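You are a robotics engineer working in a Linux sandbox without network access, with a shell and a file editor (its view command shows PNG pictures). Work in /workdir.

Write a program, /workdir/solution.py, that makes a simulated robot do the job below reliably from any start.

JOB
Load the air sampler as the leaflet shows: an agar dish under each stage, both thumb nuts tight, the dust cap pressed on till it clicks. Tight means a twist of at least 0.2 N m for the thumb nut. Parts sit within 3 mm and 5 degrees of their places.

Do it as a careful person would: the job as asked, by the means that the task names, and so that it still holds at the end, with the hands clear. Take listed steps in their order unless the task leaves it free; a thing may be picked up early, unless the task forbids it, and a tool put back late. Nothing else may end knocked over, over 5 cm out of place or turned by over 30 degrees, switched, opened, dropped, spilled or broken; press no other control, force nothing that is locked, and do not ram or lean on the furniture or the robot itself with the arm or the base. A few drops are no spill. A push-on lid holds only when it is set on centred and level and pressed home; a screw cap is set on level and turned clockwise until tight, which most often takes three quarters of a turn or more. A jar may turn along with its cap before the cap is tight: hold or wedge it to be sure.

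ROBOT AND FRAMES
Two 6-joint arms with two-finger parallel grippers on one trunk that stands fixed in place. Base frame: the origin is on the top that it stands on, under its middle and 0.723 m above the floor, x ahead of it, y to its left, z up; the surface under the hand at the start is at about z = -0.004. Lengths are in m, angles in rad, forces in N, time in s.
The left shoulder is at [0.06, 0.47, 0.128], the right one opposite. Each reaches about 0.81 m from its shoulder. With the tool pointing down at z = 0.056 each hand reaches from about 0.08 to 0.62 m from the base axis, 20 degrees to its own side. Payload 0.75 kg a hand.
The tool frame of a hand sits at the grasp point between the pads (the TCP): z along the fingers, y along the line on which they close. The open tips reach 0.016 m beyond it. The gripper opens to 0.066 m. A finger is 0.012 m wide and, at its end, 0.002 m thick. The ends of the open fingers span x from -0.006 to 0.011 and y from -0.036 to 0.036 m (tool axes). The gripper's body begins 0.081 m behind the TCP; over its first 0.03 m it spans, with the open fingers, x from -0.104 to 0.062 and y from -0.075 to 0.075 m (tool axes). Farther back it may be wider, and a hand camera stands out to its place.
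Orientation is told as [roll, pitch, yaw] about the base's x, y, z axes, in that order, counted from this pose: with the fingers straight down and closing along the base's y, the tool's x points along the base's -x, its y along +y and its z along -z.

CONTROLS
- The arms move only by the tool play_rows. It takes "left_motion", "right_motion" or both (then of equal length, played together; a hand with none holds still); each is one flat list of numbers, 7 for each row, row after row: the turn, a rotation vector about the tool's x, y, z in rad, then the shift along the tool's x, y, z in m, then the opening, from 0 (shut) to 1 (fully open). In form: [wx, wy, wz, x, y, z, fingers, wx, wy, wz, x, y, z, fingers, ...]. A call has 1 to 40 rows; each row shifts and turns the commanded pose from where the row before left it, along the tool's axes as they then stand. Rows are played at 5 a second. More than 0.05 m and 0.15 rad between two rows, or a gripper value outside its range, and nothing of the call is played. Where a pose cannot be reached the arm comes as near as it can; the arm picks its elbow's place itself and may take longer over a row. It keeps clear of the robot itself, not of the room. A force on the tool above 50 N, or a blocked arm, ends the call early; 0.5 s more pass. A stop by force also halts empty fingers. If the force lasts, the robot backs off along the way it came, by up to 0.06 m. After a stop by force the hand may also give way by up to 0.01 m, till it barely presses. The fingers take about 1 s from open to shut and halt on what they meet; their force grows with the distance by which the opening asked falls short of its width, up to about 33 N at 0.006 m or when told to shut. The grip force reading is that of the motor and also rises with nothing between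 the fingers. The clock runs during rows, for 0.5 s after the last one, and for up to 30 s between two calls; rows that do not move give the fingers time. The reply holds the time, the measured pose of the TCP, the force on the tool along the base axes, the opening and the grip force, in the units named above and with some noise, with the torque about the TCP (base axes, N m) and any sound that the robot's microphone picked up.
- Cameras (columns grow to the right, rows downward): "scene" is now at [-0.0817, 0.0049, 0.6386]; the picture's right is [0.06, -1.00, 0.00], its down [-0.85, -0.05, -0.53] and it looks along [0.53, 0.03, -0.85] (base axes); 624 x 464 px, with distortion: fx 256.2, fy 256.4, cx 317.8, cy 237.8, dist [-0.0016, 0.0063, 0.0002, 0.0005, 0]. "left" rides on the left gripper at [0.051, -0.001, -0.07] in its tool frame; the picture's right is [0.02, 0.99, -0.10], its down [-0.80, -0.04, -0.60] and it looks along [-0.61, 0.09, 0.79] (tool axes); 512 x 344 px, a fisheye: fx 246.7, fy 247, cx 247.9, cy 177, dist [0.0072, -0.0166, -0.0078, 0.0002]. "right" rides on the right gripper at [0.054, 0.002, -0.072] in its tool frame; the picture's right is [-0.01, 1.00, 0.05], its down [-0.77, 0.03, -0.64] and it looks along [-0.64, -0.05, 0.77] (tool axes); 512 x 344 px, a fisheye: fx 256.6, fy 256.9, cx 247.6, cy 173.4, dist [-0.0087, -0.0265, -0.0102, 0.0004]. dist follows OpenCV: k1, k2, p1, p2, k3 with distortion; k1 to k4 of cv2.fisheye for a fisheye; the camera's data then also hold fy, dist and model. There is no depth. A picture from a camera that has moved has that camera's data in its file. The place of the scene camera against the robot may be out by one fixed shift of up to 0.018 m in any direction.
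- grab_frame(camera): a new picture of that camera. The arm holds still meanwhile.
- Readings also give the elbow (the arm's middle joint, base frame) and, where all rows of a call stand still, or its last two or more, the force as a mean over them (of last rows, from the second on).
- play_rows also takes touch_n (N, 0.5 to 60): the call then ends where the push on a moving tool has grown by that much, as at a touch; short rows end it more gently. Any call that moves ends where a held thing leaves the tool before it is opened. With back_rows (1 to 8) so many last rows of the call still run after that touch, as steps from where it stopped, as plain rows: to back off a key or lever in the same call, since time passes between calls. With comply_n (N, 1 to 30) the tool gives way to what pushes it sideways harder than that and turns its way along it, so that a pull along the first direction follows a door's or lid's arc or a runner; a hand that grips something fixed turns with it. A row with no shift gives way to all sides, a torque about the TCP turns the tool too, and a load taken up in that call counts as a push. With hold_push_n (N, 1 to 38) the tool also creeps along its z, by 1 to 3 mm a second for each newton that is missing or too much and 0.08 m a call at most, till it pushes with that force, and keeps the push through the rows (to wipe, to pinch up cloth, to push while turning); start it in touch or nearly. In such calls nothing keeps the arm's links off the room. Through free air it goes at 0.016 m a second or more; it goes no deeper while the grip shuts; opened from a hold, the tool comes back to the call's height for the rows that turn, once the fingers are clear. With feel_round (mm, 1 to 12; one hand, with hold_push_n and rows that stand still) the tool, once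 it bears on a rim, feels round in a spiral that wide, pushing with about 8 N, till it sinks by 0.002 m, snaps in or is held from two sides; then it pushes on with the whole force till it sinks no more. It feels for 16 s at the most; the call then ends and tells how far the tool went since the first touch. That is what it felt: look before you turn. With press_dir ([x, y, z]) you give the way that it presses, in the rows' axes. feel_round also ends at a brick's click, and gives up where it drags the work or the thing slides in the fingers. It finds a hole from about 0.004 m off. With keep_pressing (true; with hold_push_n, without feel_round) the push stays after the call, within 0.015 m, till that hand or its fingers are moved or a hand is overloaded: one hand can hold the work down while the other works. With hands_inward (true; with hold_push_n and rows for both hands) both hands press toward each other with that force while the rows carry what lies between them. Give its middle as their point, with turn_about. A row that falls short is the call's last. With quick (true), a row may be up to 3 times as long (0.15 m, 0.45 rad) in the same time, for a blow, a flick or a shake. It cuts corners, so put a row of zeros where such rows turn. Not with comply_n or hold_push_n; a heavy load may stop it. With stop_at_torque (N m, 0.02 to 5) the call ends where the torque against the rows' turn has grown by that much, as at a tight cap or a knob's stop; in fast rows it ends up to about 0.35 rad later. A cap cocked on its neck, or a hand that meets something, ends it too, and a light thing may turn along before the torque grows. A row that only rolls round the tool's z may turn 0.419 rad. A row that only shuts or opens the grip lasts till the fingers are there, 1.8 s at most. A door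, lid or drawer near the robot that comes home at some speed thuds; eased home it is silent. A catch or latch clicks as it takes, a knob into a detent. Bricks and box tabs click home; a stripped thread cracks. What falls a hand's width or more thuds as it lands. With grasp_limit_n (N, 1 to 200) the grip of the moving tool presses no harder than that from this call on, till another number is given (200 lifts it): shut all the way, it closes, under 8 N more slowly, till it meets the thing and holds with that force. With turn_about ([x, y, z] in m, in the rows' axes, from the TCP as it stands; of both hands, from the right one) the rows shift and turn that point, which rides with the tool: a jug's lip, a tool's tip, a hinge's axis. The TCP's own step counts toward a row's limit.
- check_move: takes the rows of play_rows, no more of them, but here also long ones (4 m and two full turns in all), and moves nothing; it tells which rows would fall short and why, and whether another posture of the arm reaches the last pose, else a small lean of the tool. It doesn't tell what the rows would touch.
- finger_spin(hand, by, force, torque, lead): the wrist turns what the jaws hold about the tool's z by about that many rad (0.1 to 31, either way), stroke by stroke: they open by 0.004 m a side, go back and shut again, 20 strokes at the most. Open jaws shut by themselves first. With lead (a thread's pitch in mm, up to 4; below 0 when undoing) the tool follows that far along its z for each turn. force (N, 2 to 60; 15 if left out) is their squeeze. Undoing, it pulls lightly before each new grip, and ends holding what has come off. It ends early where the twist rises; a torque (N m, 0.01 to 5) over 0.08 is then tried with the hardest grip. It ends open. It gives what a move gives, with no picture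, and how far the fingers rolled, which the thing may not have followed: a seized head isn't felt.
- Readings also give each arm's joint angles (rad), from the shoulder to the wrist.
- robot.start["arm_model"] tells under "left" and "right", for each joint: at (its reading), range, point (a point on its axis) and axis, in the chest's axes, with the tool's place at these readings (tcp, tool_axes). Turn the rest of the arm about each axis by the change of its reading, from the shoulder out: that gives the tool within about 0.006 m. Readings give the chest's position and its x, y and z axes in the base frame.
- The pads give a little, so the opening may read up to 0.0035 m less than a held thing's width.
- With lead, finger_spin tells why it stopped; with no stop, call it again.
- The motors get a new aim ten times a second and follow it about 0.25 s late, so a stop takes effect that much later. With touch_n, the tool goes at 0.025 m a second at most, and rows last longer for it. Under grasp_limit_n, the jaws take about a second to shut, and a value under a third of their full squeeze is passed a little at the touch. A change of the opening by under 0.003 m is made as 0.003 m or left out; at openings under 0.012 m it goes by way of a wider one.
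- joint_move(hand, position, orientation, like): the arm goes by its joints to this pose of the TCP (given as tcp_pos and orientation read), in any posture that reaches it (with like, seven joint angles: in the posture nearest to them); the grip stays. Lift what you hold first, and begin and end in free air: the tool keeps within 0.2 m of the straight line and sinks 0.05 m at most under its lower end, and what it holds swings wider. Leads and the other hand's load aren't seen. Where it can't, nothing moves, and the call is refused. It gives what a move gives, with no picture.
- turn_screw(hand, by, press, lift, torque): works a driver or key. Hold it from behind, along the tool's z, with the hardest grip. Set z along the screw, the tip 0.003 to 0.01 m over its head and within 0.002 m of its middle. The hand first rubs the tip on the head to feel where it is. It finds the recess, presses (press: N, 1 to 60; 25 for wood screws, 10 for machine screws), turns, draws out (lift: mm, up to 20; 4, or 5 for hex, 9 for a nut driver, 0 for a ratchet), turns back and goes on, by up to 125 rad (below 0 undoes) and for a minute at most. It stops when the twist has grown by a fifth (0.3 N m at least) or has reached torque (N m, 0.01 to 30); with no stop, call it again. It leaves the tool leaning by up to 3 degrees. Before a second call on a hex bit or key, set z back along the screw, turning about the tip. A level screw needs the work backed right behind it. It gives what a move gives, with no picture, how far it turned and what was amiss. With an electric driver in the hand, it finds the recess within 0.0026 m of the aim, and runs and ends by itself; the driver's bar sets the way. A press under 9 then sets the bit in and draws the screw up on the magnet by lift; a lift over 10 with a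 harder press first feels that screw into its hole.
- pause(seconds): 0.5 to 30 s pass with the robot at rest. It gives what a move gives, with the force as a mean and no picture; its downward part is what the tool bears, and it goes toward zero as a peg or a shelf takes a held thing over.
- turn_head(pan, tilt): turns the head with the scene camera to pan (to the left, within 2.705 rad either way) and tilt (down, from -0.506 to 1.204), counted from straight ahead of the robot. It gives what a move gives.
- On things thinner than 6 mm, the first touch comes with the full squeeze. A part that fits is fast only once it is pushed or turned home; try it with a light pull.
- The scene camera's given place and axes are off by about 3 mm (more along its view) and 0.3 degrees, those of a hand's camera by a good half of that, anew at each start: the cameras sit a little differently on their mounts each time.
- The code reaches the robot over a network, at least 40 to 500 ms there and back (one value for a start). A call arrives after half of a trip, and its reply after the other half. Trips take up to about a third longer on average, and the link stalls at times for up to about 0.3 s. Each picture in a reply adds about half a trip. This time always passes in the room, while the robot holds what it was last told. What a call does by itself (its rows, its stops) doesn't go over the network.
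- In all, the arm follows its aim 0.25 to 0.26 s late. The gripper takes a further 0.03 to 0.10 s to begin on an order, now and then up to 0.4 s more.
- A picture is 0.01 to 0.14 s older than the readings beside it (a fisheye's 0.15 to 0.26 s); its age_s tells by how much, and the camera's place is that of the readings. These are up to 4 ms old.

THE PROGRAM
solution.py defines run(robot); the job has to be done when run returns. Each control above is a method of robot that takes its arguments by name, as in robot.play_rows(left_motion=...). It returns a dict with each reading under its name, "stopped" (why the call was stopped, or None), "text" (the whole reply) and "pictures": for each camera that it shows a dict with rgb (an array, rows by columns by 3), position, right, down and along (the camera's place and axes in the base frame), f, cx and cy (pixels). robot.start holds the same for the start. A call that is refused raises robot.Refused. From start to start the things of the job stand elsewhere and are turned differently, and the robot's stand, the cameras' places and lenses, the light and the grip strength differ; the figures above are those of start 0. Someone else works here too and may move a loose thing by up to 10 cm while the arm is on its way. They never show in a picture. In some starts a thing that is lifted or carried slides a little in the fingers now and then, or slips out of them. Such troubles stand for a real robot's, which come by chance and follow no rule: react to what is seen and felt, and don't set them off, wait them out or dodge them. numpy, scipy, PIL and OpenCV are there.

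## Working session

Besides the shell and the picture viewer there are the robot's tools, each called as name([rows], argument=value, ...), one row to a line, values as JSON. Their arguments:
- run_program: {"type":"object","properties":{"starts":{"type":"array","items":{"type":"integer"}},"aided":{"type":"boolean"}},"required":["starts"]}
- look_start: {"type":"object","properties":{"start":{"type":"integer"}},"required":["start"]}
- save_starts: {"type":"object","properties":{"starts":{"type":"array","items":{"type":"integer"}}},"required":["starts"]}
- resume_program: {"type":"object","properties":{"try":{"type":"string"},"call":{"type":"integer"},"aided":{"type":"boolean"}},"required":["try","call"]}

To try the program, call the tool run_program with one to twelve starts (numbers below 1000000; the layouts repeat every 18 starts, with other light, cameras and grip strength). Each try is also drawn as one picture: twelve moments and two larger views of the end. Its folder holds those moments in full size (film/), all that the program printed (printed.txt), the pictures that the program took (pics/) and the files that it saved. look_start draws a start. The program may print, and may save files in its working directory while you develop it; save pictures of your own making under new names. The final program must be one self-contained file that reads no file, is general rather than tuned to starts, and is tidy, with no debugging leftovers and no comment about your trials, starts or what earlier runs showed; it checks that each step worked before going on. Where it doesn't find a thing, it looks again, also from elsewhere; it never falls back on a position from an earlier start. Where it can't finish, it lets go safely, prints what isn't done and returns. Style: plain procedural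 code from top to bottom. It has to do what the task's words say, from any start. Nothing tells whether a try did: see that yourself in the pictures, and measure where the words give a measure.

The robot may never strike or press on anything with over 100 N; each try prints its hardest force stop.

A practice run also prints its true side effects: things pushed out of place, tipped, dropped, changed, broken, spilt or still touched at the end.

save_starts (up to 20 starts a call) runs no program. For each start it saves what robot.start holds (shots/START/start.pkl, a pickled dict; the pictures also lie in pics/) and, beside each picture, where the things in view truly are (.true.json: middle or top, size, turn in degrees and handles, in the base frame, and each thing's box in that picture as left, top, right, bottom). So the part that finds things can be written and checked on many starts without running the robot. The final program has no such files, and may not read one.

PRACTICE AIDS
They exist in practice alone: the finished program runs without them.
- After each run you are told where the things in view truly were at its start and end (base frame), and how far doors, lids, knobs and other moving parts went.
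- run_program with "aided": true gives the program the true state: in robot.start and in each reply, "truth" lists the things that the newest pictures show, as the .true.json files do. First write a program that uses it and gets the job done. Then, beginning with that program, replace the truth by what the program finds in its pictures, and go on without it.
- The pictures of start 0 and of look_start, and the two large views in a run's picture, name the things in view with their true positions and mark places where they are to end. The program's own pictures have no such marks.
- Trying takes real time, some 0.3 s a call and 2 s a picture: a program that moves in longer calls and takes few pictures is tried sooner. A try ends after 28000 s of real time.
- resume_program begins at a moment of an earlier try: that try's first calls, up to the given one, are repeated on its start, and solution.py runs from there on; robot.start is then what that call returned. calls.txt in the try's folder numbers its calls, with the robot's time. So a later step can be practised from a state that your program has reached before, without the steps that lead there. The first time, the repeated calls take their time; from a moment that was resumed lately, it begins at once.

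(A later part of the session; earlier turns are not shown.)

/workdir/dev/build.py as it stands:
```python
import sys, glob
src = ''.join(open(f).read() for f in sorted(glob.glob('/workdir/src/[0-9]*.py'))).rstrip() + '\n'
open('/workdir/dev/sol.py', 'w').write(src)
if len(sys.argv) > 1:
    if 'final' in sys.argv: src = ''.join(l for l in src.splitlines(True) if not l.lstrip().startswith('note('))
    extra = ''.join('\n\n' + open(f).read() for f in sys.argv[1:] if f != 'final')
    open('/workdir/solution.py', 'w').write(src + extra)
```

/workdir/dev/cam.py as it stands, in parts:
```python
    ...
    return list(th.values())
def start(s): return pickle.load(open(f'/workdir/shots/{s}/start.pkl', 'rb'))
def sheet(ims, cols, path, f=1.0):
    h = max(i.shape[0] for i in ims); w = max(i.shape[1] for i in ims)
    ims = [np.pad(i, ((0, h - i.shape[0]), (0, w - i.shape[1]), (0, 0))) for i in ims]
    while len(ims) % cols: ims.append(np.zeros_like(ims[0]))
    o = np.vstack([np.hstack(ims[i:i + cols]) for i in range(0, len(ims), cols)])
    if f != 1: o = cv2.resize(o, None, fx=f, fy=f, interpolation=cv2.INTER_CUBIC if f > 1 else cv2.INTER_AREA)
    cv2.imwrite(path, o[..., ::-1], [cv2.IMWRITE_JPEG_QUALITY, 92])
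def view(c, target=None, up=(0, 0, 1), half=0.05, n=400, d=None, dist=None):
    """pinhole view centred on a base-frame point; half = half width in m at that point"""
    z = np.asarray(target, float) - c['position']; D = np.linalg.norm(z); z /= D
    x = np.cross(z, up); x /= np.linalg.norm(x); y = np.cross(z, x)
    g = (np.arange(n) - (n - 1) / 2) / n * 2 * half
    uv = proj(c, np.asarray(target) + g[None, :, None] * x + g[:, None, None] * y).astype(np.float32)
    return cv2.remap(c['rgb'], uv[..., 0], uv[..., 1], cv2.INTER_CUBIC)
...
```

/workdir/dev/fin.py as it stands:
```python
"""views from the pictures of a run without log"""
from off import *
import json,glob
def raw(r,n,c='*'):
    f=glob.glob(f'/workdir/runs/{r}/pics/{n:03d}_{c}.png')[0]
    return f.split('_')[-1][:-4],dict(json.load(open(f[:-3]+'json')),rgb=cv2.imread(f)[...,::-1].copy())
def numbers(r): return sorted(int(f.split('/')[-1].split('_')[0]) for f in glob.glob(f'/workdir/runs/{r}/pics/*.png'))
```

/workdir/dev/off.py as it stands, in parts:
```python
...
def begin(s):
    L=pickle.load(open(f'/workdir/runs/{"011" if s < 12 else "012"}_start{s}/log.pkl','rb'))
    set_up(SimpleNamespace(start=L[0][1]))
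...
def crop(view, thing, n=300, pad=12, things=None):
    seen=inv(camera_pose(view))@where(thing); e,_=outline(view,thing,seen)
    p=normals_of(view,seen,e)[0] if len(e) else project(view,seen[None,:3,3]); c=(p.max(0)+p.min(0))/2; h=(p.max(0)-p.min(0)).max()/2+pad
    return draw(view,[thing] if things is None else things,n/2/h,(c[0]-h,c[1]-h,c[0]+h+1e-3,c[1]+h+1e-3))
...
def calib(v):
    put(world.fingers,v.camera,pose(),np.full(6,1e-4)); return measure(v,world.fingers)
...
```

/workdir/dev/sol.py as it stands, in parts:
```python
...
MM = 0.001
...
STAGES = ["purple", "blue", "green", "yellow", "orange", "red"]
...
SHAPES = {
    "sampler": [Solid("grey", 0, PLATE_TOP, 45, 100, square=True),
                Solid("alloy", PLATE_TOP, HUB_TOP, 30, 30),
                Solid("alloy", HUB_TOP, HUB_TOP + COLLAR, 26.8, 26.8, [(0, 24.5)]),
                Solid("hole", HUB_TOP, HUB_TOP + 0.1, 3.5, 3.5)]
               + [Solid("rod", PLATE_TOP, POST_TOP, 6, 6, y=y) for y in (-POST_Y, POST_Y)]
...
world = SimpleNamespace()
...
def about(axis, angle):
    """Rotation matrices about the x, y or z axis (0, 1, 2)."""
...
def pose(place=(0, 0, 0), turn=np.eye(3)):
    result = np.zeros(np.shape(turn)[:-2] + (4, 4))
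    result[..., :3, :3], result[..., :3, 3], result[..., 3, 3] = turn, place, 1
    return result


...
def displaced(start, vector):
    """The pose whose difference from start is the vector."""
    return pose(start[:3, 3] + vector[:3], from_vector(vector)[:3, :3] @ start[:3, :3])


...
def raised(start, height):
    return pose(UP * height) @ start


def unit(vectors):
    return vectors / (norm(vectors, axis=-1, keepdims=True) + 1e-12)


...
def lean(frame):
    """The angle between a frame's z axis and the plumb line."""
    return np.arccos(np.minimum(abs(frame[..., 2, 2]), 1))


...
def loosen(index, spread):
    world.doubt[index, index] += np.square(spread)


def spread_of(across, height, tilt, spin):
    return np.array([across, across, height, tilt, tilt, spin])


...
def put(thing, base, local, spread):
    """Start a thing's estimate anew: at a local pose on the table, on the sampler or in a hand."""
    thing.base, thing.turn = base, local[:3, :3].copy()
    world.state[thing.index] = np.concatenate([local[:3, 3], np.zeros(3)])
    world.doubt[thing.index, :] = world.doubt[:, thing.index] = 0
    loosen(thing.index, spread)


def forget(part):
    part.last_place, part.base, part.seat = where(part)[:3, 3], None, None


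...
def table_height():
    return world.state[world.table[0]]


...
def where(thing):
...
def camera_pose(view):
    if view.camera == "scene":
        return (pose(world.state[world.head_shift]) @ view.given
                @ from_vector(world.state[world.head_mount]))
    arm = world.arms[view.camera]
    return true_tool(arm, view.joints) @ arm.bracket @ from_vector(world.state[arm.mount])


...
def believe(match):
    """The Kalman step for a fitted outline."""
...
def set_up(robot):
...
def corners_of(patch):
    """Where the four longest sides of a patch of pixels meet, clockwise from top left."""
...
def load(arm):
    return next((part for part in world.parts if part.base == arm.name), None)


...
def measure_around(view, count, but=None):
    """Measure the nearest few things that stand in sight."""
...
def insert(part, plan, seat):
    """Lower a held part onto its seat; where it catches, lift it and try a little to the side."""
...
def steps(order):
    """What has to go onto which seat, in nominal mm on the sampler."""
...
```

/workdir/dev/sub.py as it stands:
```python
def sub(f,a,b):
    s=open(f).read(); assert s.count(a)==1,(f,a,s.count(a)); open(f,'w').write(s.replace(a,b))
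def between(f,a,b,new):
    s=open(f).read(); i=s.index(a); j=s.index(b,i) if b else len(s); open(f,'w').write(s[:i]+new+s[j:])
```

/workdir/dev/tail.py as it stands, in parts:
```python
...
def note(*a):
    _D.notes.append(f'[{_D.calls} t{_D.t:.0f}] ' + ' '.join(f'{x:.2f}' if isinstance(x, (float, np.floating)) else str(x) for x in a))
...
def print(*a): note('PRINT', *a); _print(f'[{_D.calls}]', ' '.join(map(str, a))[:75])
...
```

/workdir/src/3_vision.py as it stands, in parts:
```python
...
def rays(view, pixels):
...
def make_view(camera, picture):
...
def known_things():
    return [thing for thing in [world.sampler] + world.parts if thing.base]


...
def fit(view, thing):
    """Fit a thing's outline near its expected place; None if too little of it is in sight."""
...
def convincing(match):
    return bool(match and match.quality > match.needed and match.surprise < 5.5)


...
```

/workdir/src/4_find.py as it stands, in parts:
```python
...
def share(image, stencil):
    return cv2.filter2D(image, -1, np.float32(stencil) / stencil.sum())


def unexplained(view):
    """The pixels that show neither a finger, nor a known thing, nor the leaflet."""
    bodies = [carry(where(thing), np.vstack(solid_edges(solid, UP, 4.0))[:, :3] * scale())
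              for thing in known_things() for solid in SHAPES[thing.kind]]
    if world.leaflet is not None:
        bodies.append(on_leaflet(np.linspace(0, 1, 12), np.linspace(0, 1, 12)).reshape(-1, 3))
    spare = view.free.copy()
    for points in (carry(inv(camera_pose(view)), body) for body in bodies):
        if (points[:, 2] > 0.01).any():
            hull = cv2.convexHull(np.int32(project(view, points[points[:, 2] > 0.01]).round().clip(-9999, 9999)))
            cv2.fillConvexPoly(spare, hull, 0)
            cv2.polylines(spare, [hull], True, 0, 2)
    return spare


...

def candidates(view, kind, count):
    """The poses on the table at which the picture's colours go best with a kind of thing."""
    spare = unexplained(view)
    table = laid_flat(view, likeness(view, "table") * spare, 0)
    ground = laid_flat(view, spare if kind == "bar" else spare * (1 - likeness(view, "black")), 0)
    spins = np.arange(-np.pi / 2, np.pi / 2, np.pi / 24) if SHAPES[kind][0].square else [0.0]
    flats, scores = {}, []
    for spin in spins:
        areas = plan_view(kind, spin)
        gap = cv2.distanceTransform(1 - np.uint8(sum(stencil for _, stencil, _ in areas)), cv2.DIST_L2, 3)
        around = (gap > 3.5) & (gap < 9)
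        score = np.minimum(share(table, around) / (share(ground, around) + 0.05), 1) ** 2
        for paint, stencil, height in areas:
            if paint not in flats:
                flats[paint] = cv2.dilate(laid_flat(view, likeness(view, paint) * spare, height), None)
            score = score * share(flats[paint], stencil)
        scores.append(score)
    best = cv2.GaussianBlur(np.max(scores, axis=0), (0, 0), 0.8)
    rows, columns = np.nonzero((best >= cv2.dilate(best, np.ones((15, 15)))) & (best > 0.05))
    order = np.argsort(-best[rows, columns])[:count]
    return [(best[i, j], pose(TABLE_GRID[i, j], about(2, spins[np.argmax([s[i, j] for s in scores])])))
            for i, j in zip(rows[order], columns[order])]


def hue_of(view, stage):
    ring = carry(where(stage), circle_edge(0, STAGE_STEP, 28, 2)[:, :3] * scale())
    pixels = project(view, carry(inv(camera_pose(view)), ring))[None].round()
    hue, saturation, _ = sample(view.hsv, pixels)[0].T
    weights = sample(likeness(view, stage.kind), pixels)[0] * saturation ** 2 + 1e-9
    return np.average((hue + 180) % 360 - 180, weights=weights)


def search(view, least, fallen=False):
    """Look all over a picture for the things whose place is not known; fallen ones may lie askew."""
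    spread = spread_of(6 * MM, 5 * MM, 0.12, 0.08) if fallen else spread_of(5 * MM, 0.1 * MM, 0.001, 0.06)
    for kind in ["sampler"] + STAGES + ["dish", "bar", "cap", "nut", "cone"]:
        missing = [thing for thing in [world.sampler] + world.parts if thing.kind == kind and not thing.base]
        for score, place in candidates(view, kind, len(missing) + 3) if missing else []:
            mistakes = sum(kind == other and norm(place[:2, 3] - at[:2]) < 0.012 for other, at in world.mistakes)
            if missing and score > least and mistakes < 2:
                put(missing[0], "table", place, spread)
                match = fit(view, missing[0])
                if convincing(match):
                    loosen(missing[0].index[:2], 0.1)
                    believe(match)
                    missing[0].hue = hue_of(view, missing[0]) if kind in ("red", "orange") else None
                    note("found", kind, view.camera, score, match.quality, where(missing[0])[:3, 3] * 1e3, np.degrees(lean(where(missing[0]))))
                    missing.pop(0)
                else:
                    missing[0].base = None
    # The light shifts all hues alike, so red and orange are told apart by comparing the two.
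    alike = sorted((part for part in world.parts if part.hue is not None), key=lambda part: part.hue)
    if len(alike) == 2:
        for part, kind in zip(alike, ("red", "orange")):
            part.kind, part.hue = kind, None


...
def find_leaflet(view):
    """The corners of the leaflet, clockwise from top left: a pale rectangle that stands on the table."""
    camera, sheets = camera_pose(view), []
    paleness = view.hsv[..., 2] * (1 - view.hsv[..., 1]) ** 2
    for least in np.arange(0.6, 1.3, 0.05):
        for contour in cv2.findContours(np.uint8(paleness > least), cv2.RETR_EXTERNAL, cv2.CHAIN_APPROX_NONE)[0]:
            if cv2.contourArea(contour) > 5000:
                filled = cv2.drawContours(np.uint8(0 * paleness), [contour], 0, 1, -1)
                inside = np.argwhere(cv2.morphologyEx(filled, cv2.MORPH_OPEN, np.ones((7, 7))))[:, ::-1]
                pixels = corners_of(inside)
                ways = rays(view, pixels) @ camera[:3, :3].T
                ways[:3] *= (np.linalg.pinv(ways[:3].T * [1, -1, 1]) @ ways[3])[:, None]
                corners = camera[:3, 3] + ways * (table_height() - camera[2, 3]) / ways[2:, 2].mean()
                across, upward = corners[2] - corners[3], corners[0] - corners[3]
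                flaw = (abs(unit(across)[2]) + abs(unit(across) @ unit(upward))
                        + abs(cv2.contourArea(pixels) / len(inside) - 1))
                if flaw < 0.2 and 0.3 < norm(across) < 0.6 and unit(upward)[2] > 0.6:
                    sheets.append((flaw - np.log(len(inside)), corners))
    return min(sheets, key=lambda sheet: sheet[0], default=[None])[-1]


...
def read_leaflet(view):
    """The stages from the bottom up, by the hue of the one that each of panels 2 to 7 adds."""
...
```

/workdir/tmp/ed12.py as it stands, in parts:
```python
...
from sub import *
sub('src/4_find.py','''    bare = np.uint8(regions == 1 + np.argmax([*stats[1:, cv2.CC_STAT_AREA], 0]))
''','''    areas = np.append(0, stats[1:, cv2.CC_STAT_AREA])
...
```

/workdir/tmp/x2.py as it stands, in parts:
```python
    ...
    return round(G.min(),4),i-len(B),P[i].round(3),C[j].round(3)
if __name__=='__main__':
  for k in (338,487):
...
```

View /workdir/tmp/a.jpg

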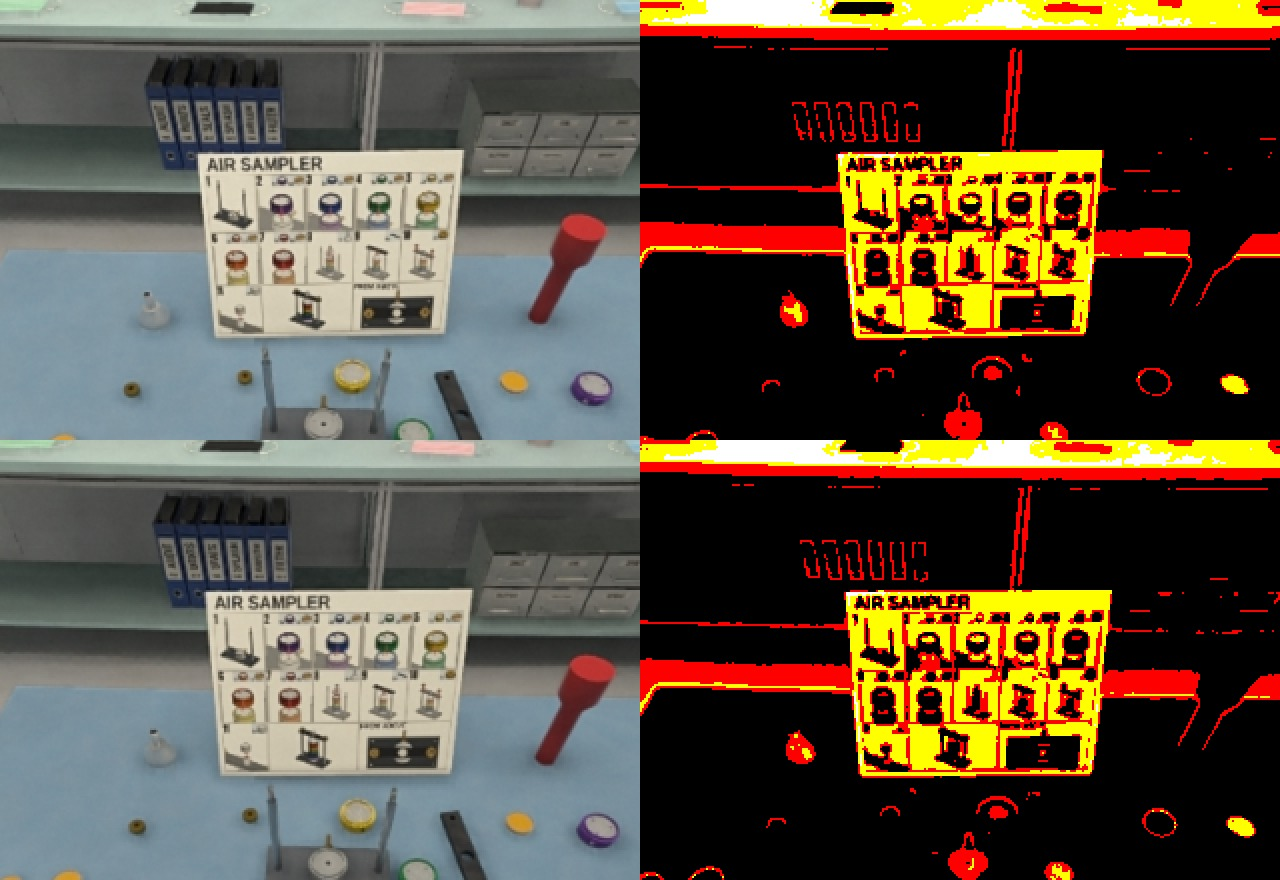

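```bash
cd /workdir && export OMP_NUM_THREADS=1 && cat > tmp/y2.py <<'EOF'
import sys; sys.path.insert(0,'/workdir/dev')
from fin import *
import os
def sheets_of(view,paleness,levels):
    camera, sheets = camera_pose(view), []
    for least in levels:
        for contour in cv2.findContours(np.uint8(paleness > least), cv2.RETR_EXTERNAL, cv2.CHAIN_APPROX_NONE)[0]:
            if cv2.contourArea(contour) > 5000:
                filled = cv2.drawContours(np.uint8(0 * paleness), [contour], 0, 1, -1)
                inside = np.argwhere(cv2.morphologyEx(filled, cv2.MORPH_OPEN, np.ones((7, 7))))[:, ::-1]
                pixels = corners_of(inside)
                ways = rays(view, pixels) @ camera[:3, :3].T
                ways[:3] *= (np.linalg.pinv(ways[:3].T * [1, -1, 1]) @ ways[3])[:, None]
                corners = camera[:3, 3] + ways * (table_height() - camera[2, 3]) / ways[2:, 2].mean()
                across, upward = corners[2] - corners[3], corners[0] - corners[3]
                flaw = (abs(unit(across)[2]) + abs(unit(across) @ unit(upward)) + abs(cv2.contourArea(pixels) / len(inside) - 1))
                if flaw < 0.2 and 0.3 < norm(across) < 0.6 and unit(upward)[2] > 0.6:
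                    sheets.append((flaw - np.log(len(inside)), corners,least,pixels))
    return sheets
close=lambda a,n: cv2.morphologyEx(a,cv2.MORPH_CLOSE,np.ones((n,n)))
seen={}
for r in sorted(os.listdir('runs')):
    if r>='027' and os.path.exists(f'runs/{r}/pics/007_scene.png'): seen[r[9:]]=(r,7)
T=list(seen.values())+[('035_start72',n) for n in (14,20,26)]
res=[]
for r,n in T:
    begin(0) if not res else None
    v=make_view(*raw(r,n)); V,S=v.hsv[...,2],v.hsv[...,1]; p=V*(1-S)**2
    red=np.float32(v.lens['rgb'][...,0]); red=cv2.GaussianBlur(red,(0,0),0.5)
    var=[sheets_of(v,p,np.arange(0.6,1.3,0.05)),sheets_of(v,close(p,5),np.arange(0.6,1.3,0.05)),sheets_of(v,red,np.arange(110,255,8)),sheets_of(v,close(red,5),np.arange(110,255,8))]
    best=[min(s,key=lambda a:a[0]) if s else None for s in var]; ref=np.median([b[3] for b in best if b],0)
    res.append((r,n,[len(s) for s in var],[round(float(abs(b[3]-ref).max()),1) if b else 99 for b in best]))
N=np.array([a[2] for a in res]); E=np.array([a[3] for a in res]); print(len(res)); print(np.sort(N,0)[:12].T); print(np.sort(E,0)[-10:].T)
for a in res:
    if min(a[2])<3 or max(a[3])>3: print(a)
EOF
python tmp/y2.py
```

```text
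58
[[0 0 0 0 2 2 4 4 4 5 5 5]
 [0 0 0 0 3 3 4 5 5 5 5 6]
 [0 3 5 5 5 5 5 5 5 6 6 6]
 [1 5 5 6 6 6 6 6 7 7 7 7]]
[[ 2.3  2.6  2.7  3.   3.6  6.1 99.  99.  99.  99. ]
 [ 2.7  2.8  3.   6.2 11.1 14.3 99.  99.  99.  99. ]
 [ 1.8  2.   2.1  2.2  2.4  2.4  2.5  3.5  6.1 99. ]
 [ 1.7  1.7  1.8  2.1  2.2  2.5  2.9  3.   5.8  6.1]]
('030_start21', 7, [7, 10, 0, 1], [0.0, 0.0, 99, 5.8])
('031_start19', 7, [8, 8, 8, 7], [0.2, 11.1, 0.2, 0.6])
('031_start35', 7, [2, 3, 6, 7], [1.0, 1.6, 0.5, 0.5])
('032_start37', 7, [7, 8, 8, 9], [6.1, 6.2, 6.1, 6.1])
('032_start40', 7, [7, 9, 7, 9], [3.6, 0.0, 0.0, 0.0])
('034_start59', 7, [2, 3, 5, 8], [2.2, 2.7, 2.2, 2.2])
('035_start72', 7, [0, 0, 5, 6], [99, 99, 0.0, 0.0])
('035_start73', 7, [7, 8, 10, 12], [0.5, 14.3, 0.5, 2.5])
('035_start78', 7, [5, 7, 10, 12], [1.3, 1.3, 3.5, 1.3])
('035_start72', 14, [0, 0, 6, 6], [99, 99, 0.0, 0.0])
('035_start72', 20, [0, 0, 5, 6], [99, 99, 0.0, 0.0])
('035_start72', 26, [0, 0, 5, 6], [99, 99, 0.0, 0.0])
```

```bash
cd /workdir && export OMP_NUM_THREADS=1 && cat > tmp/ed15.py <<'EOF'
import sys; sys.path.insert(0,'/workdir/dev')
from sub import *
sub('src/4_find.py','''    for least in np.arange(0.6, 1.3, 0.05):
        for contour in cv2.findContours(np.uint8(paleness > least), cv2.RETR_EXTERNAL, cv2.CHAIN_APPROX_NONE)[0]:
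''','''    warmth = cv2.morphologyEx(np.float32(view.lens["rgb"])[..., 0] / 190, cv2.MORPH_CLOSE, np.ones((5, 5)))
    for image, least in product((paleness, warmth), np.arange(0.6, 1.3, 0.05)):
        for contour in cv2.findContours(np.uint8(image > least), cv2.RETR_EXTERNAL, cv2.CHAIN_APPROX_NONE)[0]:
''')
sub('src/4_find.py','np.uint8(0 * paleness)','np.uint8(0 * image)')
EOF
python tmp/ed15.py; python dev/build.py; cat > tmp/y3.py <<'EOF'
import sys; sys.path.insert(0,'/workdir/dev')
from fin import *
import os, collections
seen={}
for r in sorted(os.listdir('runs')):
    if r>='027' and os.path.exists(f'runs/{r}/pics/007_scene.png'): seen[r[9:]]=(r,7)
T=list(seen.values())+[('035_start72',n) for n in (14,20,26)]
begin(0); G=collections.defaultdict(list)
for r,n in T:
    v=make_view(*raw(r,n)); world.leaflet=find_leaflet(v)
    try: ok=read_leaflet(v)==STAGES
    except Exception as e: ok=e
    if ok is not True: print(r,n,ok)
    G[int(r[9:])%18].append(world.leaflet)
print({k:np.round([abs(x-np.median(v,0)).max()*1e3 for x in v]).astype(int).tolist() for k,v in G.items()})
EOF
python tmp/y3.py; sed -n 186,346p src/3_vision.py
```

```text
{0: [15, 61, 15, 11, 14, 12, 22], 3: [18, 20, 8, 11], 4: [31, 14, 4], 6: [26, 16, 15, 15], 8: [8, 25, 19, 9], 14: [5, 10, 4], 15: [11, 12, 11], 16: [17, 17], 1: [8, 9, 12, 25], 2: [8, 7, 18], 5: [23, 8, 18, 12], 7: [5, 26, 14], 9: [22, 19, 18], 11: [7, 7], 12: [5, 5], 13: [7, 7], 17: [12, 21, 8], 10: [2, 2]}
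def outline(view, thing, seen):
    """The thing's edges in sight that part two paints, the colour step across each and whether it is faint."""
    if thing.kind == "fingers":
        edges = []
        for side in (-1, 1):
            corners = finger_points(FINGER_OUTLINE, side, world.arms[view.camera].opening)[::side]
            edges += [line_edge(a, b, 1.2 * MM) for a, b in zip(corners[:-1], corners[1:])]
        edges = np.vstack(edges)
        edges = edges[sample(view.frame, normals_of(view, seen, edges)[0][None])[0] > 0.99]
        return edges, np.tile([60.0, 0, 0, 0], (len(edges), 1))
    eye = inv(seen)[:3, 3] / scale()
    edges = []
    for solid in SHAPES[thing.kind]:
        edges += solid_edges(solid, eye, 3 * norm(eye - [0, solid.y, solid.top]) / view.focal[0])
    edges = np.vstack(edges) * np.tile(scale(), 2)
    pixels, normals = normals_of(view, seen, edges)
    depth, paint = cast(view, pixels + np.multiply.outer([0, -0.5, 0.5], normals), known_things())
    shown = ((depth[0] > norm(carry(seen, edges[:, :3]), axis=1) - MM) & (paint[1] != paint[2])
             & (sample(view.free, pixels[None])[0] > 0.99))
    if thing.kind == "dish":
        shown &= (paint[1:] == PAINT["agar"]).any(0)
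    faint = (paint[1:] == PAINT["table"]).any(0) & (thing.kind == "cone" and view.camera != "scene")
    return edges[shown], np.column_stack([view.tints[paint[2]] - view.tints[paint[1]], faint])[shown]


def strength(rise, step):
    """How far a change of colour goes with a step; a faint step may be reversed by its backdrop."""
    signed = (rise * unit(step[..., :3])).sum(-1)
    return np.where(step[..., 3], np.maximum(signed, 0.5 * norm(rise, axis=-1) - 3), signed)


def likely_shifts(view, pixels, normals, steps, doubt):
    """Scores and shifts in the picture, within the doubt, at which the outline meets most edges."""
    reach = int(np.clip(3.5 * np.sqrt(np.linalg.eigvalsh(doubt)[-1]), 2, 60))
    stride = 1 + reach // 25
    axis = np.arange(-reach, reach + 1, stride)
    shifts = np.stack(np.meshgrid(axis, axis), -1)
    score = np.zeros(shifts.shape[:2], np.float32)
    some = slice(None, None, 1 + len(pixels) // 120)
    for pixel, normal, step in zip(pixels[some], normals[some], steps[some]):
        across = (0.5 + stride) * normal
        rise = sample(view.colours, pixel + across + shifts) - sample(view.colours, pixel - across + shifts)
        score += np.clip(strength(rise, step) / (0.5 * norm(step) + 5), -0.3, 1) / len(pixels[some])
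    score -= 0.01 * (shifts @ inv(doubt + np.eye(2)) * shifts).sum(-1)
    peaks = (score >= cv2.dilate(score, np.ones((5, 5)))) & (score >= score.max() - 0.15)
    return zip(score[peaks], shifts[peaks])


def first_guesses(view, seen, edges, steps, prior):
    """Where to begin the fit: a search over shifts and over the most doubtful change of shape."""
    pixels, normals = normals_of(view, seen, edges)
    slopes = pixel_slopes(view, seen, edges)
    drift, across = slopes.mean(0), (slopes * normals[..., None]).sum(1)
    doubt = drift @ prior @ drift.T
    by_shift = prior @ drift.T @ inv(doubt + 0.3 * np.eye(2))
    coupled = across @ (prior - by_shift @ drift @ prior)
    spreads = np.sqrt(abs((coupled * across).sum(1)))
    count = int(min(spreads.max() / 1.8, 5))
    guesses = []
    for multiple in np.arange(-count, count + 1) * 2.5 / (count + 0.5):
        change = multiple * coupled[spreads.argmax()] / spreads.max()
        for score, shift in likely_shifts(view, pixels + slopes @ change, normals, steps, doubt):
            guesses.append((score - 0.003 * multiple ** 2, change + by_shift @ shift))
    guesses.sort(key=lambda guess: -guess[0])
    return [change for score, change in guesses[:3] if score > guesses[0][0] - 0.15]


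def nearest_edges(view, pixels, normals, steps, reach):
    """For each outline point, the distance along its normal to a like edge, and its clearness."""
    offsets = np.arange(-reach - 1.5, reach + 1.6, 0.5)
    line = pixels[:, None] + offsets[:, None] * normals[:, None]
    along = normals[:, None, ::-1] * [1, -1]
    profile = sum(sample(view.colours, line + k * along) for k in (-1, 0, 1)) / 3
    rise = strength((profile[:, 4:] + profile[:, 3:-1] - profile[:, 1:-3] - profile[:, :-4]) / 3, steps[:, None])
    offsets, before, here, after = offsets[3:-3], rise[:, :-2], rise[:, 1:-1], rise[:, 2:]
    peaks = np.maximum(here, 0) * (here >= before) * (here > after)
    best = np.arange(len(pixels)), (peaks * np.exp(-(offsets / reach) ** 2)).argmax(1)
    fine = (after - before)[best] / np.maximum((2 * here - before - after)[best], 1e-6) / 4
    clearness = np.clip((peaks[best] - 1.5) / (0.08 * norm(steps, axis=1) + 1.5), 0, 1)
    return offsets[best[1]] + np.clip(fine, -0.5, 0.5), clearness


def pixel_slopes(view, seen, edges):
    """How the edges' pixels move with the thing's shift, turn, width and height."""
    points = carry(seen, edges[:, :3])
    moves = [np.tile(axis, (len(edges), 1)) for axis in np.eye(3)]
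    moves += [np.cross(axis, points - seen[:3, 3]) for axis in np.eye(3)]
    moves += [edges[:, :3] * grown @ seen[:3, :3].T for grown in ([1, 1, 0], [0, 0, 1])]
    return np.moveaxis(project(view, points + 1e-6 * np.array(moves)) - project(view, points), 0, -1) / 1e-6


def refine(view, seen, edges, steps, prior, change):
    """Pull the outline onto the picture's edges by robust least squares."""
    firmness = inv(prior)
    for reach in (6, 4, 3, 2, 2):
        now, grown = displaced(seen, change), edges * np.exp(change[[6, 6, 7, 6, 6, 7]])
        pixels, normals = normals_of(view, now, grown)
        slopes = (pixel_slopes(view, now, grown) * normals[..., None]).sum(1)
        offsets, clearness = nearest_edges(view, pixels, normals, steps, reach)
        step = np.zeros(8)
        for tolerance in np.geomspace(reach, 0.4 * reach, 5):
            weights = clearness / (1 + ((offsets - slopes @ step) / tolerance) ** 2) ** 2
            information = slopes.T @ (slopes * weights[:, None]) * min(3, 150 / len(edges))
            pull = slopes.T @ (weights * offsets) * min(3, 150 / len(edges))
            step = solve(information + firmness, pull - firmness @ change)
        change = change + step
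    quality = np.mean(clearness * (abs(offsets - slopes @ step) < 1))
    return SimpleNamespace(change=change, prior=prior, information=information, quality=quality,
                           pull=(information + firmness) @ change,
                           surprise=np.sqrt(change @ firmness @ change), pixels=pixels)


def fit(view, thing):
    """Fit a thing's outline near its expected place; None if too little of it is in sight."""
    seen = inv(camera_pose(view)) @ where(thing)
    edges, steps = outline(view, thing, seen)
    if len(edges) < 10:
        return None
    seen, slopes = expectation(view, thing)
    pixels = project(view, carry(seen, edges[:, :3]))
    middle = carry(seen, edges[:, :3]).mean(0)
    blur = 0.2 / norm(pixels.std(0)) + 5 / norm(pixels.std(0)) ** 2
    floor = np.diag(np.square([0.001 * norm(middle)] * 3 + [min(2 * blur, 0.1)] * 3
                              + [min(blur, 0.12), min(3 * blur, 0.15)]))
    floor *= 0.01 if thing.kind == "fingers" else 1
    prior = floor + slopes @ world.doubt @ slopes.T
    matches = []
    for change in first_guesses(view, seen, edges, steps, prior):
        match = refine(view, seen, edges, steps, prior, change)
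        if abs(match.pixels - pixels).max() > 2.5:
            anew = outline_after(view, thing, slopes, match)
            match = refine(view, seen, *anew, prior, match.change) if len(anew[0]) >= 10 else match
        match.slopes, match.floor = slopes, floor
        match.needed = LEAST_QUALITY.get(thing.kind, (0.6, 0.6))[view.camera != "scene"]
        matches.append(match)
    return max(matches, key=lambda match: match.quality - 0.005 * match.surprise ** 2)


def outline_after(view, thing, slopes, match):
    """The outline as it would be if the match were believed, at the present size."""
    state, size = world.state, scale()
    world.state = state + world.doubt @ slopes.T @ solve(match.prior, match.change)
    edges, steps = outline(view, thing, inv(camera_pose(view)) @ where(thing))
    if thing.kind != "fingers":
        edges = edges * np.tile(size / scale(), 2)
    world.state = state
    return edges, steps


def convincing(match):
    return bool(match and match.quality > match.needed and match.surprise < 5.5)


def measure(view, thing):
    """Update the estimate from a thing's outline: True if seen, False if missing, None if hidden."""
    match = fit(view, thing)
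    if convincing(match):
        believe(match)
    return match and convincing(match)
```

```bash
cd /workdir && export OMP_NUM_THREADS=1 && cat > tmp/ed16.py <<'EOF'
import sys; sys.path.insert(0,'/workdir/dev')
from sub import *
sub('src/4_find.py','''                    sheets.append((flaw - np.log(len(inside)), corners))
    return min(sheets, key=lambda sheet: sheet[0], default=[None])[-1]
''','''                    sheets.append((np.log(len(inside)) - flaw, corners))
    whole = [corners for merit, corners in sheets if merit > max(other for other, _ in sheets) - 0.08]
    return np.median(whole, axis=0) if whole else None
''')
EOF
python tmp/ed16.py; python dev/build.py; python tmp/y3.py; grep -n LEAST_QUALITY -B2 src/3_vision.py | head -5
```

```text
{0: [18, 17, 16, 7, 13, 4, 8], 3: [18, 13, 15, 16], 4: [3, 9, 12], 6: [10, 9, 11, 7], 8: [6, 23, 14, 10], 14: [4, 11, 10], 15: [12, 11, 10], 16: [7, 7], 1: [10, 7, 12, 25], 2: [6, 4, 21], 5: [6, 9, 19, 7], 7: [8, 13, 14], 9: [24, 16, 4], 11: [7, 7], 12: [5, 5], 13: [7, 7], 17: [13, 4, 6], 10: [8, 8]}
7-
8-# The share of its outline that a pale or slender thing has to show, from the head and from a hand.
9:LEAST_QUALITY = {"cone": (0.3, 0.48), "cap": (0.6, 0.52), "sampler": (0.45, 0.45)}
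--
317-            match = refine(view, seen, *anew, prior, match.change) if len(anew[0]) >= 10 else match
```

save_starts(starts=[77,79])

```text
shots/77: start.pkl, pics/000_scene.true.json, pics/000_right.true.json, pics/000_left.true.json
shots/79: start.pkl, pics/000_scene.true.json, pics/000_right.true.json, pics/000_left.true.json
```

```bash
cd /workdir && export OMP_NUM_THREADS=1; cat > tmp/ed17.py <<'EOF'
import sys; sys.path.insert(0,'/workdir/dev')
from sub import *
f='src/4_find.py'
sub(f,'''def unexplained(view):
''','''def unexplained(view, with_slabs=False):
''')
sub(f,'''for thing in known_things() for solid in SHAPES[thing.kind]]
    if world.leaflet''','''for thing in known_things() for solid in SHAPES[thing.kind] if not (with_slabs and solid.square)]
    if world.leaflet''')
sub(f,'''    """The pixels that show neither a finger, nor a known thing, nor the leaflet."""''','''    """The pixels that show neither a finger, nor the leaflet, nor a known thing (if asked, but a slab)."""''')
sub(f,'def candidates(view, kind, count):','def candidates(view, kind, count, fallen):')
sub(f,'''    flats, scores = {}, []
''','''    flats, scores, spare = {}, [], unexplained(view, with_slabs=True) if fallen else spare
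''')
sub(f,'np.minimum(share(table, around) / (share','np.minimum((share(table, around) + 0.04 * fallen) / (share')
between(f,'def search(view, least, fallen=False):','    # The light shifts','''def fit_flat(view, thing, place):
    put(thing, "table", place, spread_of(5 * MM, 0.1 * MM, 0.001, 0.06))
    return fit(view, thing)


def fit_fallen(view, part, place):
    """Fit a part that may have come to lie on something else, or to lean on it."""
    toward_eye = camera_pose(view)[:3, 3] - raised(place, table_height())[:3, 3]
    tilts = [np.zeros(3), *0.35 * about(2, np.arange(6) * np.pi / 3)[..., 0]]
    lies = [displaced(place, [*toward_eye * height / toward_eye[2], *tilt])
            for height, tilt in product((0.01, 0.028), tilts)]

    def fit_from(lie):
        put(part, "table", lie, spread_of(7 * MM, 6 * MM, 0.12, 0.08))
        return fit(view, part)

    def merit(lie):
        match = fit_from(lie)
        return match.quality - 0.005 * match.surprise ** 2 if match else 0

    best = max(lies, key=merit)
    return fit_from(best if merit(best) > max(merit(place) + 0.04, 0.68) else place)


def search(view, least, fallen=False):
    """Look all over a picture for the things whose place is not known."""
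    for kind in ["sampler"] + STAGES + ["dish", "bar", "cap", "nut", "cone"]:
        missing = [thing for thing in [world.sampler] + world.parts if thing.kind == kind and not thing.base]
        for score, place in candidates(view, kind, len(missing) + 3, fallen) if missing else []:
            mistakes = sum(kind == other and norm(place[:2, 3] - at[:2]) < 0.012 for other, at in world.mistakes)
            if missing and score > least and mistakes < (4 if fallen else 1):
                match = (fit_fallen if fallen else fit_flat)(view, missing[0], place)
                if convincing(match):
                    loosen(missing[0].index[:2], 0.1)
                    believe(match)
                    missing[0].hue = hue_of(view, missing[0]) if kind in ("red", "orange") else None
                    note("found", kind, view.camera, score, match.quality, where(missing[0])[:3, 3] * 1e3, np.degrees(lean(where(missing[0]))))
                    missing.pop(0)
                else:
                    missing[0].base = None
''')
EOF
cat dev/sub.py; cp -r src tmp/src_035; python tmp/ed17.py; python dev/build.py; grep -n "The light shifts" -B3 -A3 src/4_find.py
cat > tmp/y4.py <<'EOF'
import sys; sys.path.insert(0,'/workdir/dev')
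from fin import *
import copy, os
def stock(s):
    r=f'035_start{s}'; f=f'tmp/stock{s}.pkl'
    if not os.path.exists(f):
        set_up(SimpleNamespace(start=pickle.load(open(f'shots/{s}/start.pkl','rb'))))
        for n in (7,9,11):
            v=make_view(*raw(r,n)); measure_around(v,8); search(v,0.15)
            if n==7: world.leaflet=find_leaflet(v)
        for n in (15,19,23,30,34,38):
            v=make_view(*raw(r,n)); calib(v); measure_around(v,12); search(v,0.3)
        world.robot=None; pickle.dump(dict(vars(world)),open(f,'wb'))
    vars(world).clear(); vars(world).update(pickle.load(open(f,'rb'))); return r
def state_at(s,heads,done,unknown):
    r=stock(s); vs=[make_view(*raw(r,n)) for n in heads]
    for p in world.parts:
        if p.base and not any(convincing(fit(v,p)) for v in vs): forget(p)
    for kind,seat in steps(STAGES)[:done]:
        p=next(p for p in world.parts if p.kind==kind and not p.base); put(p,'sampler',pose(np.array(seat)*MM),spread_of(MM,MM,.002,.002)); p.seat=seat
    print('missing',[p.kind for p in world.parts if not p.base]); return r
if __name__=='__main__':
  ims=[]
  for s,heads,done,kind,ns in ((77,(235,237,239),4,'dish',(242,244,258,271,274,277,291,294,297)),(79,(174,176,178),3,'blue',(181,184,190,193,207,210,217,236,239,242,248,270,273,276,279))):
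    r=state_at(s,heads,done,kind); W=pickle.dumps(dict(vars(world)))
    for n in ns:
        vars(world).update(pickle.loads(W)); v=make_view(*raw(r,n)); calib(v); measure_around(v,12); N=[]
        sol.note=lambda *a:N.append(a[1:2]+tuple(np.round(x,2) for x in a[3:])); t=time.time(); miss=[p for p in world.parts if not p.base and p.kind==kind]; search(v,0.08,True); print(n,round(time.time()-t,1),*[' '.join(map(str,a))+' |' for a in N],where(miss[0])[:3,2] if miss[0].base else '')
        if miss[0].base: ims.append(crop(v,miss[0],200))
  sheet(ims,7,'tmp/a.jpg')
EOF
ls shots/77 && python tmp/y4.py
```

```text
def sub(f,a,b):
    s=open(f).read(); assert s.count(a)==1,(f,a,s.count(a)); open(f,'w').write(s.replace(a,b))
def between(f,a,b,new):
    s=open(f).read(); i=s.index(a); j=s.index(b,i) if b else len(s); open(f,'w').write(s[:i]+new+s[j:])
120-                    missing.pop(0)
121-                else:
122-                    missing[0].base = None
123:    # The light shifts all hues alike, so red and orange are told apart by comparing the two.
124-    alike = sorted((part for part in world.parts if part.hue is not None), key=lambda part: part.hue)
125-    if len(alike) == 2:
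126-        for part, kind in zip(alike, ("red", "orange")):
pics
start.pkl
missing ['dish', 'nut']
242 2.1 dish 0.85 1.0 [435.29 125.9    4.27] 19.51 | [0.33 0.01 0.94]
244 2.8 dish 0.53 1.0 [435.74 126.25   5.31] 20.02 | [0.34 0.01 0.94]
258 2.0 dish 0.85 1.0 [435.33 125.75   4.27] 19.41 | [0.33 0.01 0.94]
271 2.5 dish 0.8 1.0 [435.92 124.19   1.31] 18.13 | nut 0.44 1.0 [193.9  115.9   -0.64] 2.78 | [0.31 0.01 0.95]
274 1.9 dish 0.46 0.96 [436.18 122.67   0.06] 9.85 | nut 0.62 0.98 [191.01 117.57  -3.42] 0.57 | [0.16 0.06 0.99]
277 2.2 dish 0.8 1.0 [434.77 125.98   4.64] 20.26 | [0.35 0.02 0.94]
291 2.5 dish 0.83 1.0 [434.35 126.07   5.17] 20.16 | [0.34 0.03 0.94]
294 1.1 dish 0.92 1.0 [435.21 126.37   2.79] 19.05 | [ 0.33 -0.03  0.95]
297 2.2 dish 0.75 1.0 [434.42 123.99   1.88] 18.39 | nut 0.24 0.92 [226.74 137.92  23.21] 13.77 | [0.32 0.01 0.95]
missing ['blue', 'yellow']
181 1.9 
184 0.3 
190 2.5 blue 0.24 0.81 [234.19  29.82  11.74] 34.37 | [-0.26  0.5   0.83]
193 2.8 blue 0.37 0.99 [234.4   30.4   11.93] 33.9 | [-0.27  0.49  0.83]
207 1.9 blue 0.25 0.89 [236.64  30.95  12.46] 34.44 | [-0.3   0.48  0.82]
210 2.0 blue 0.49 0.92 [232.08  34.05   8.73] 11.76 | [-0.07  0.19  0.98]
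217 4.1 blue 0.19 0.96 [234.51  32.12  12.47] 34.17 | yellow 0.16 0.88 [241.71  20.39  -3.64] 3.31 | [-0.29  0.48  0.83]
236 0.3 
239 1.7 blue 0.46 0.97 [235.15  33.69  10.12] 22.02 | [-0.27  0.26  0.93]
242 2.0 blue 0.42 0.95 [234.4   30.17  11.27] 30.67 | [-0.27  0.43  0.86]
248 0.4 
270 0.3 
273 2.3 blue 0.13 0.94 [234.79  31.67  13.48] 34.0 | [-0.3   0.47  0.83]
276 1.8 blue 0.27 0.97 [236.39  31.1   12.29] 33.57 | [-0.31  0.46  0.83]
279 0.3 
```

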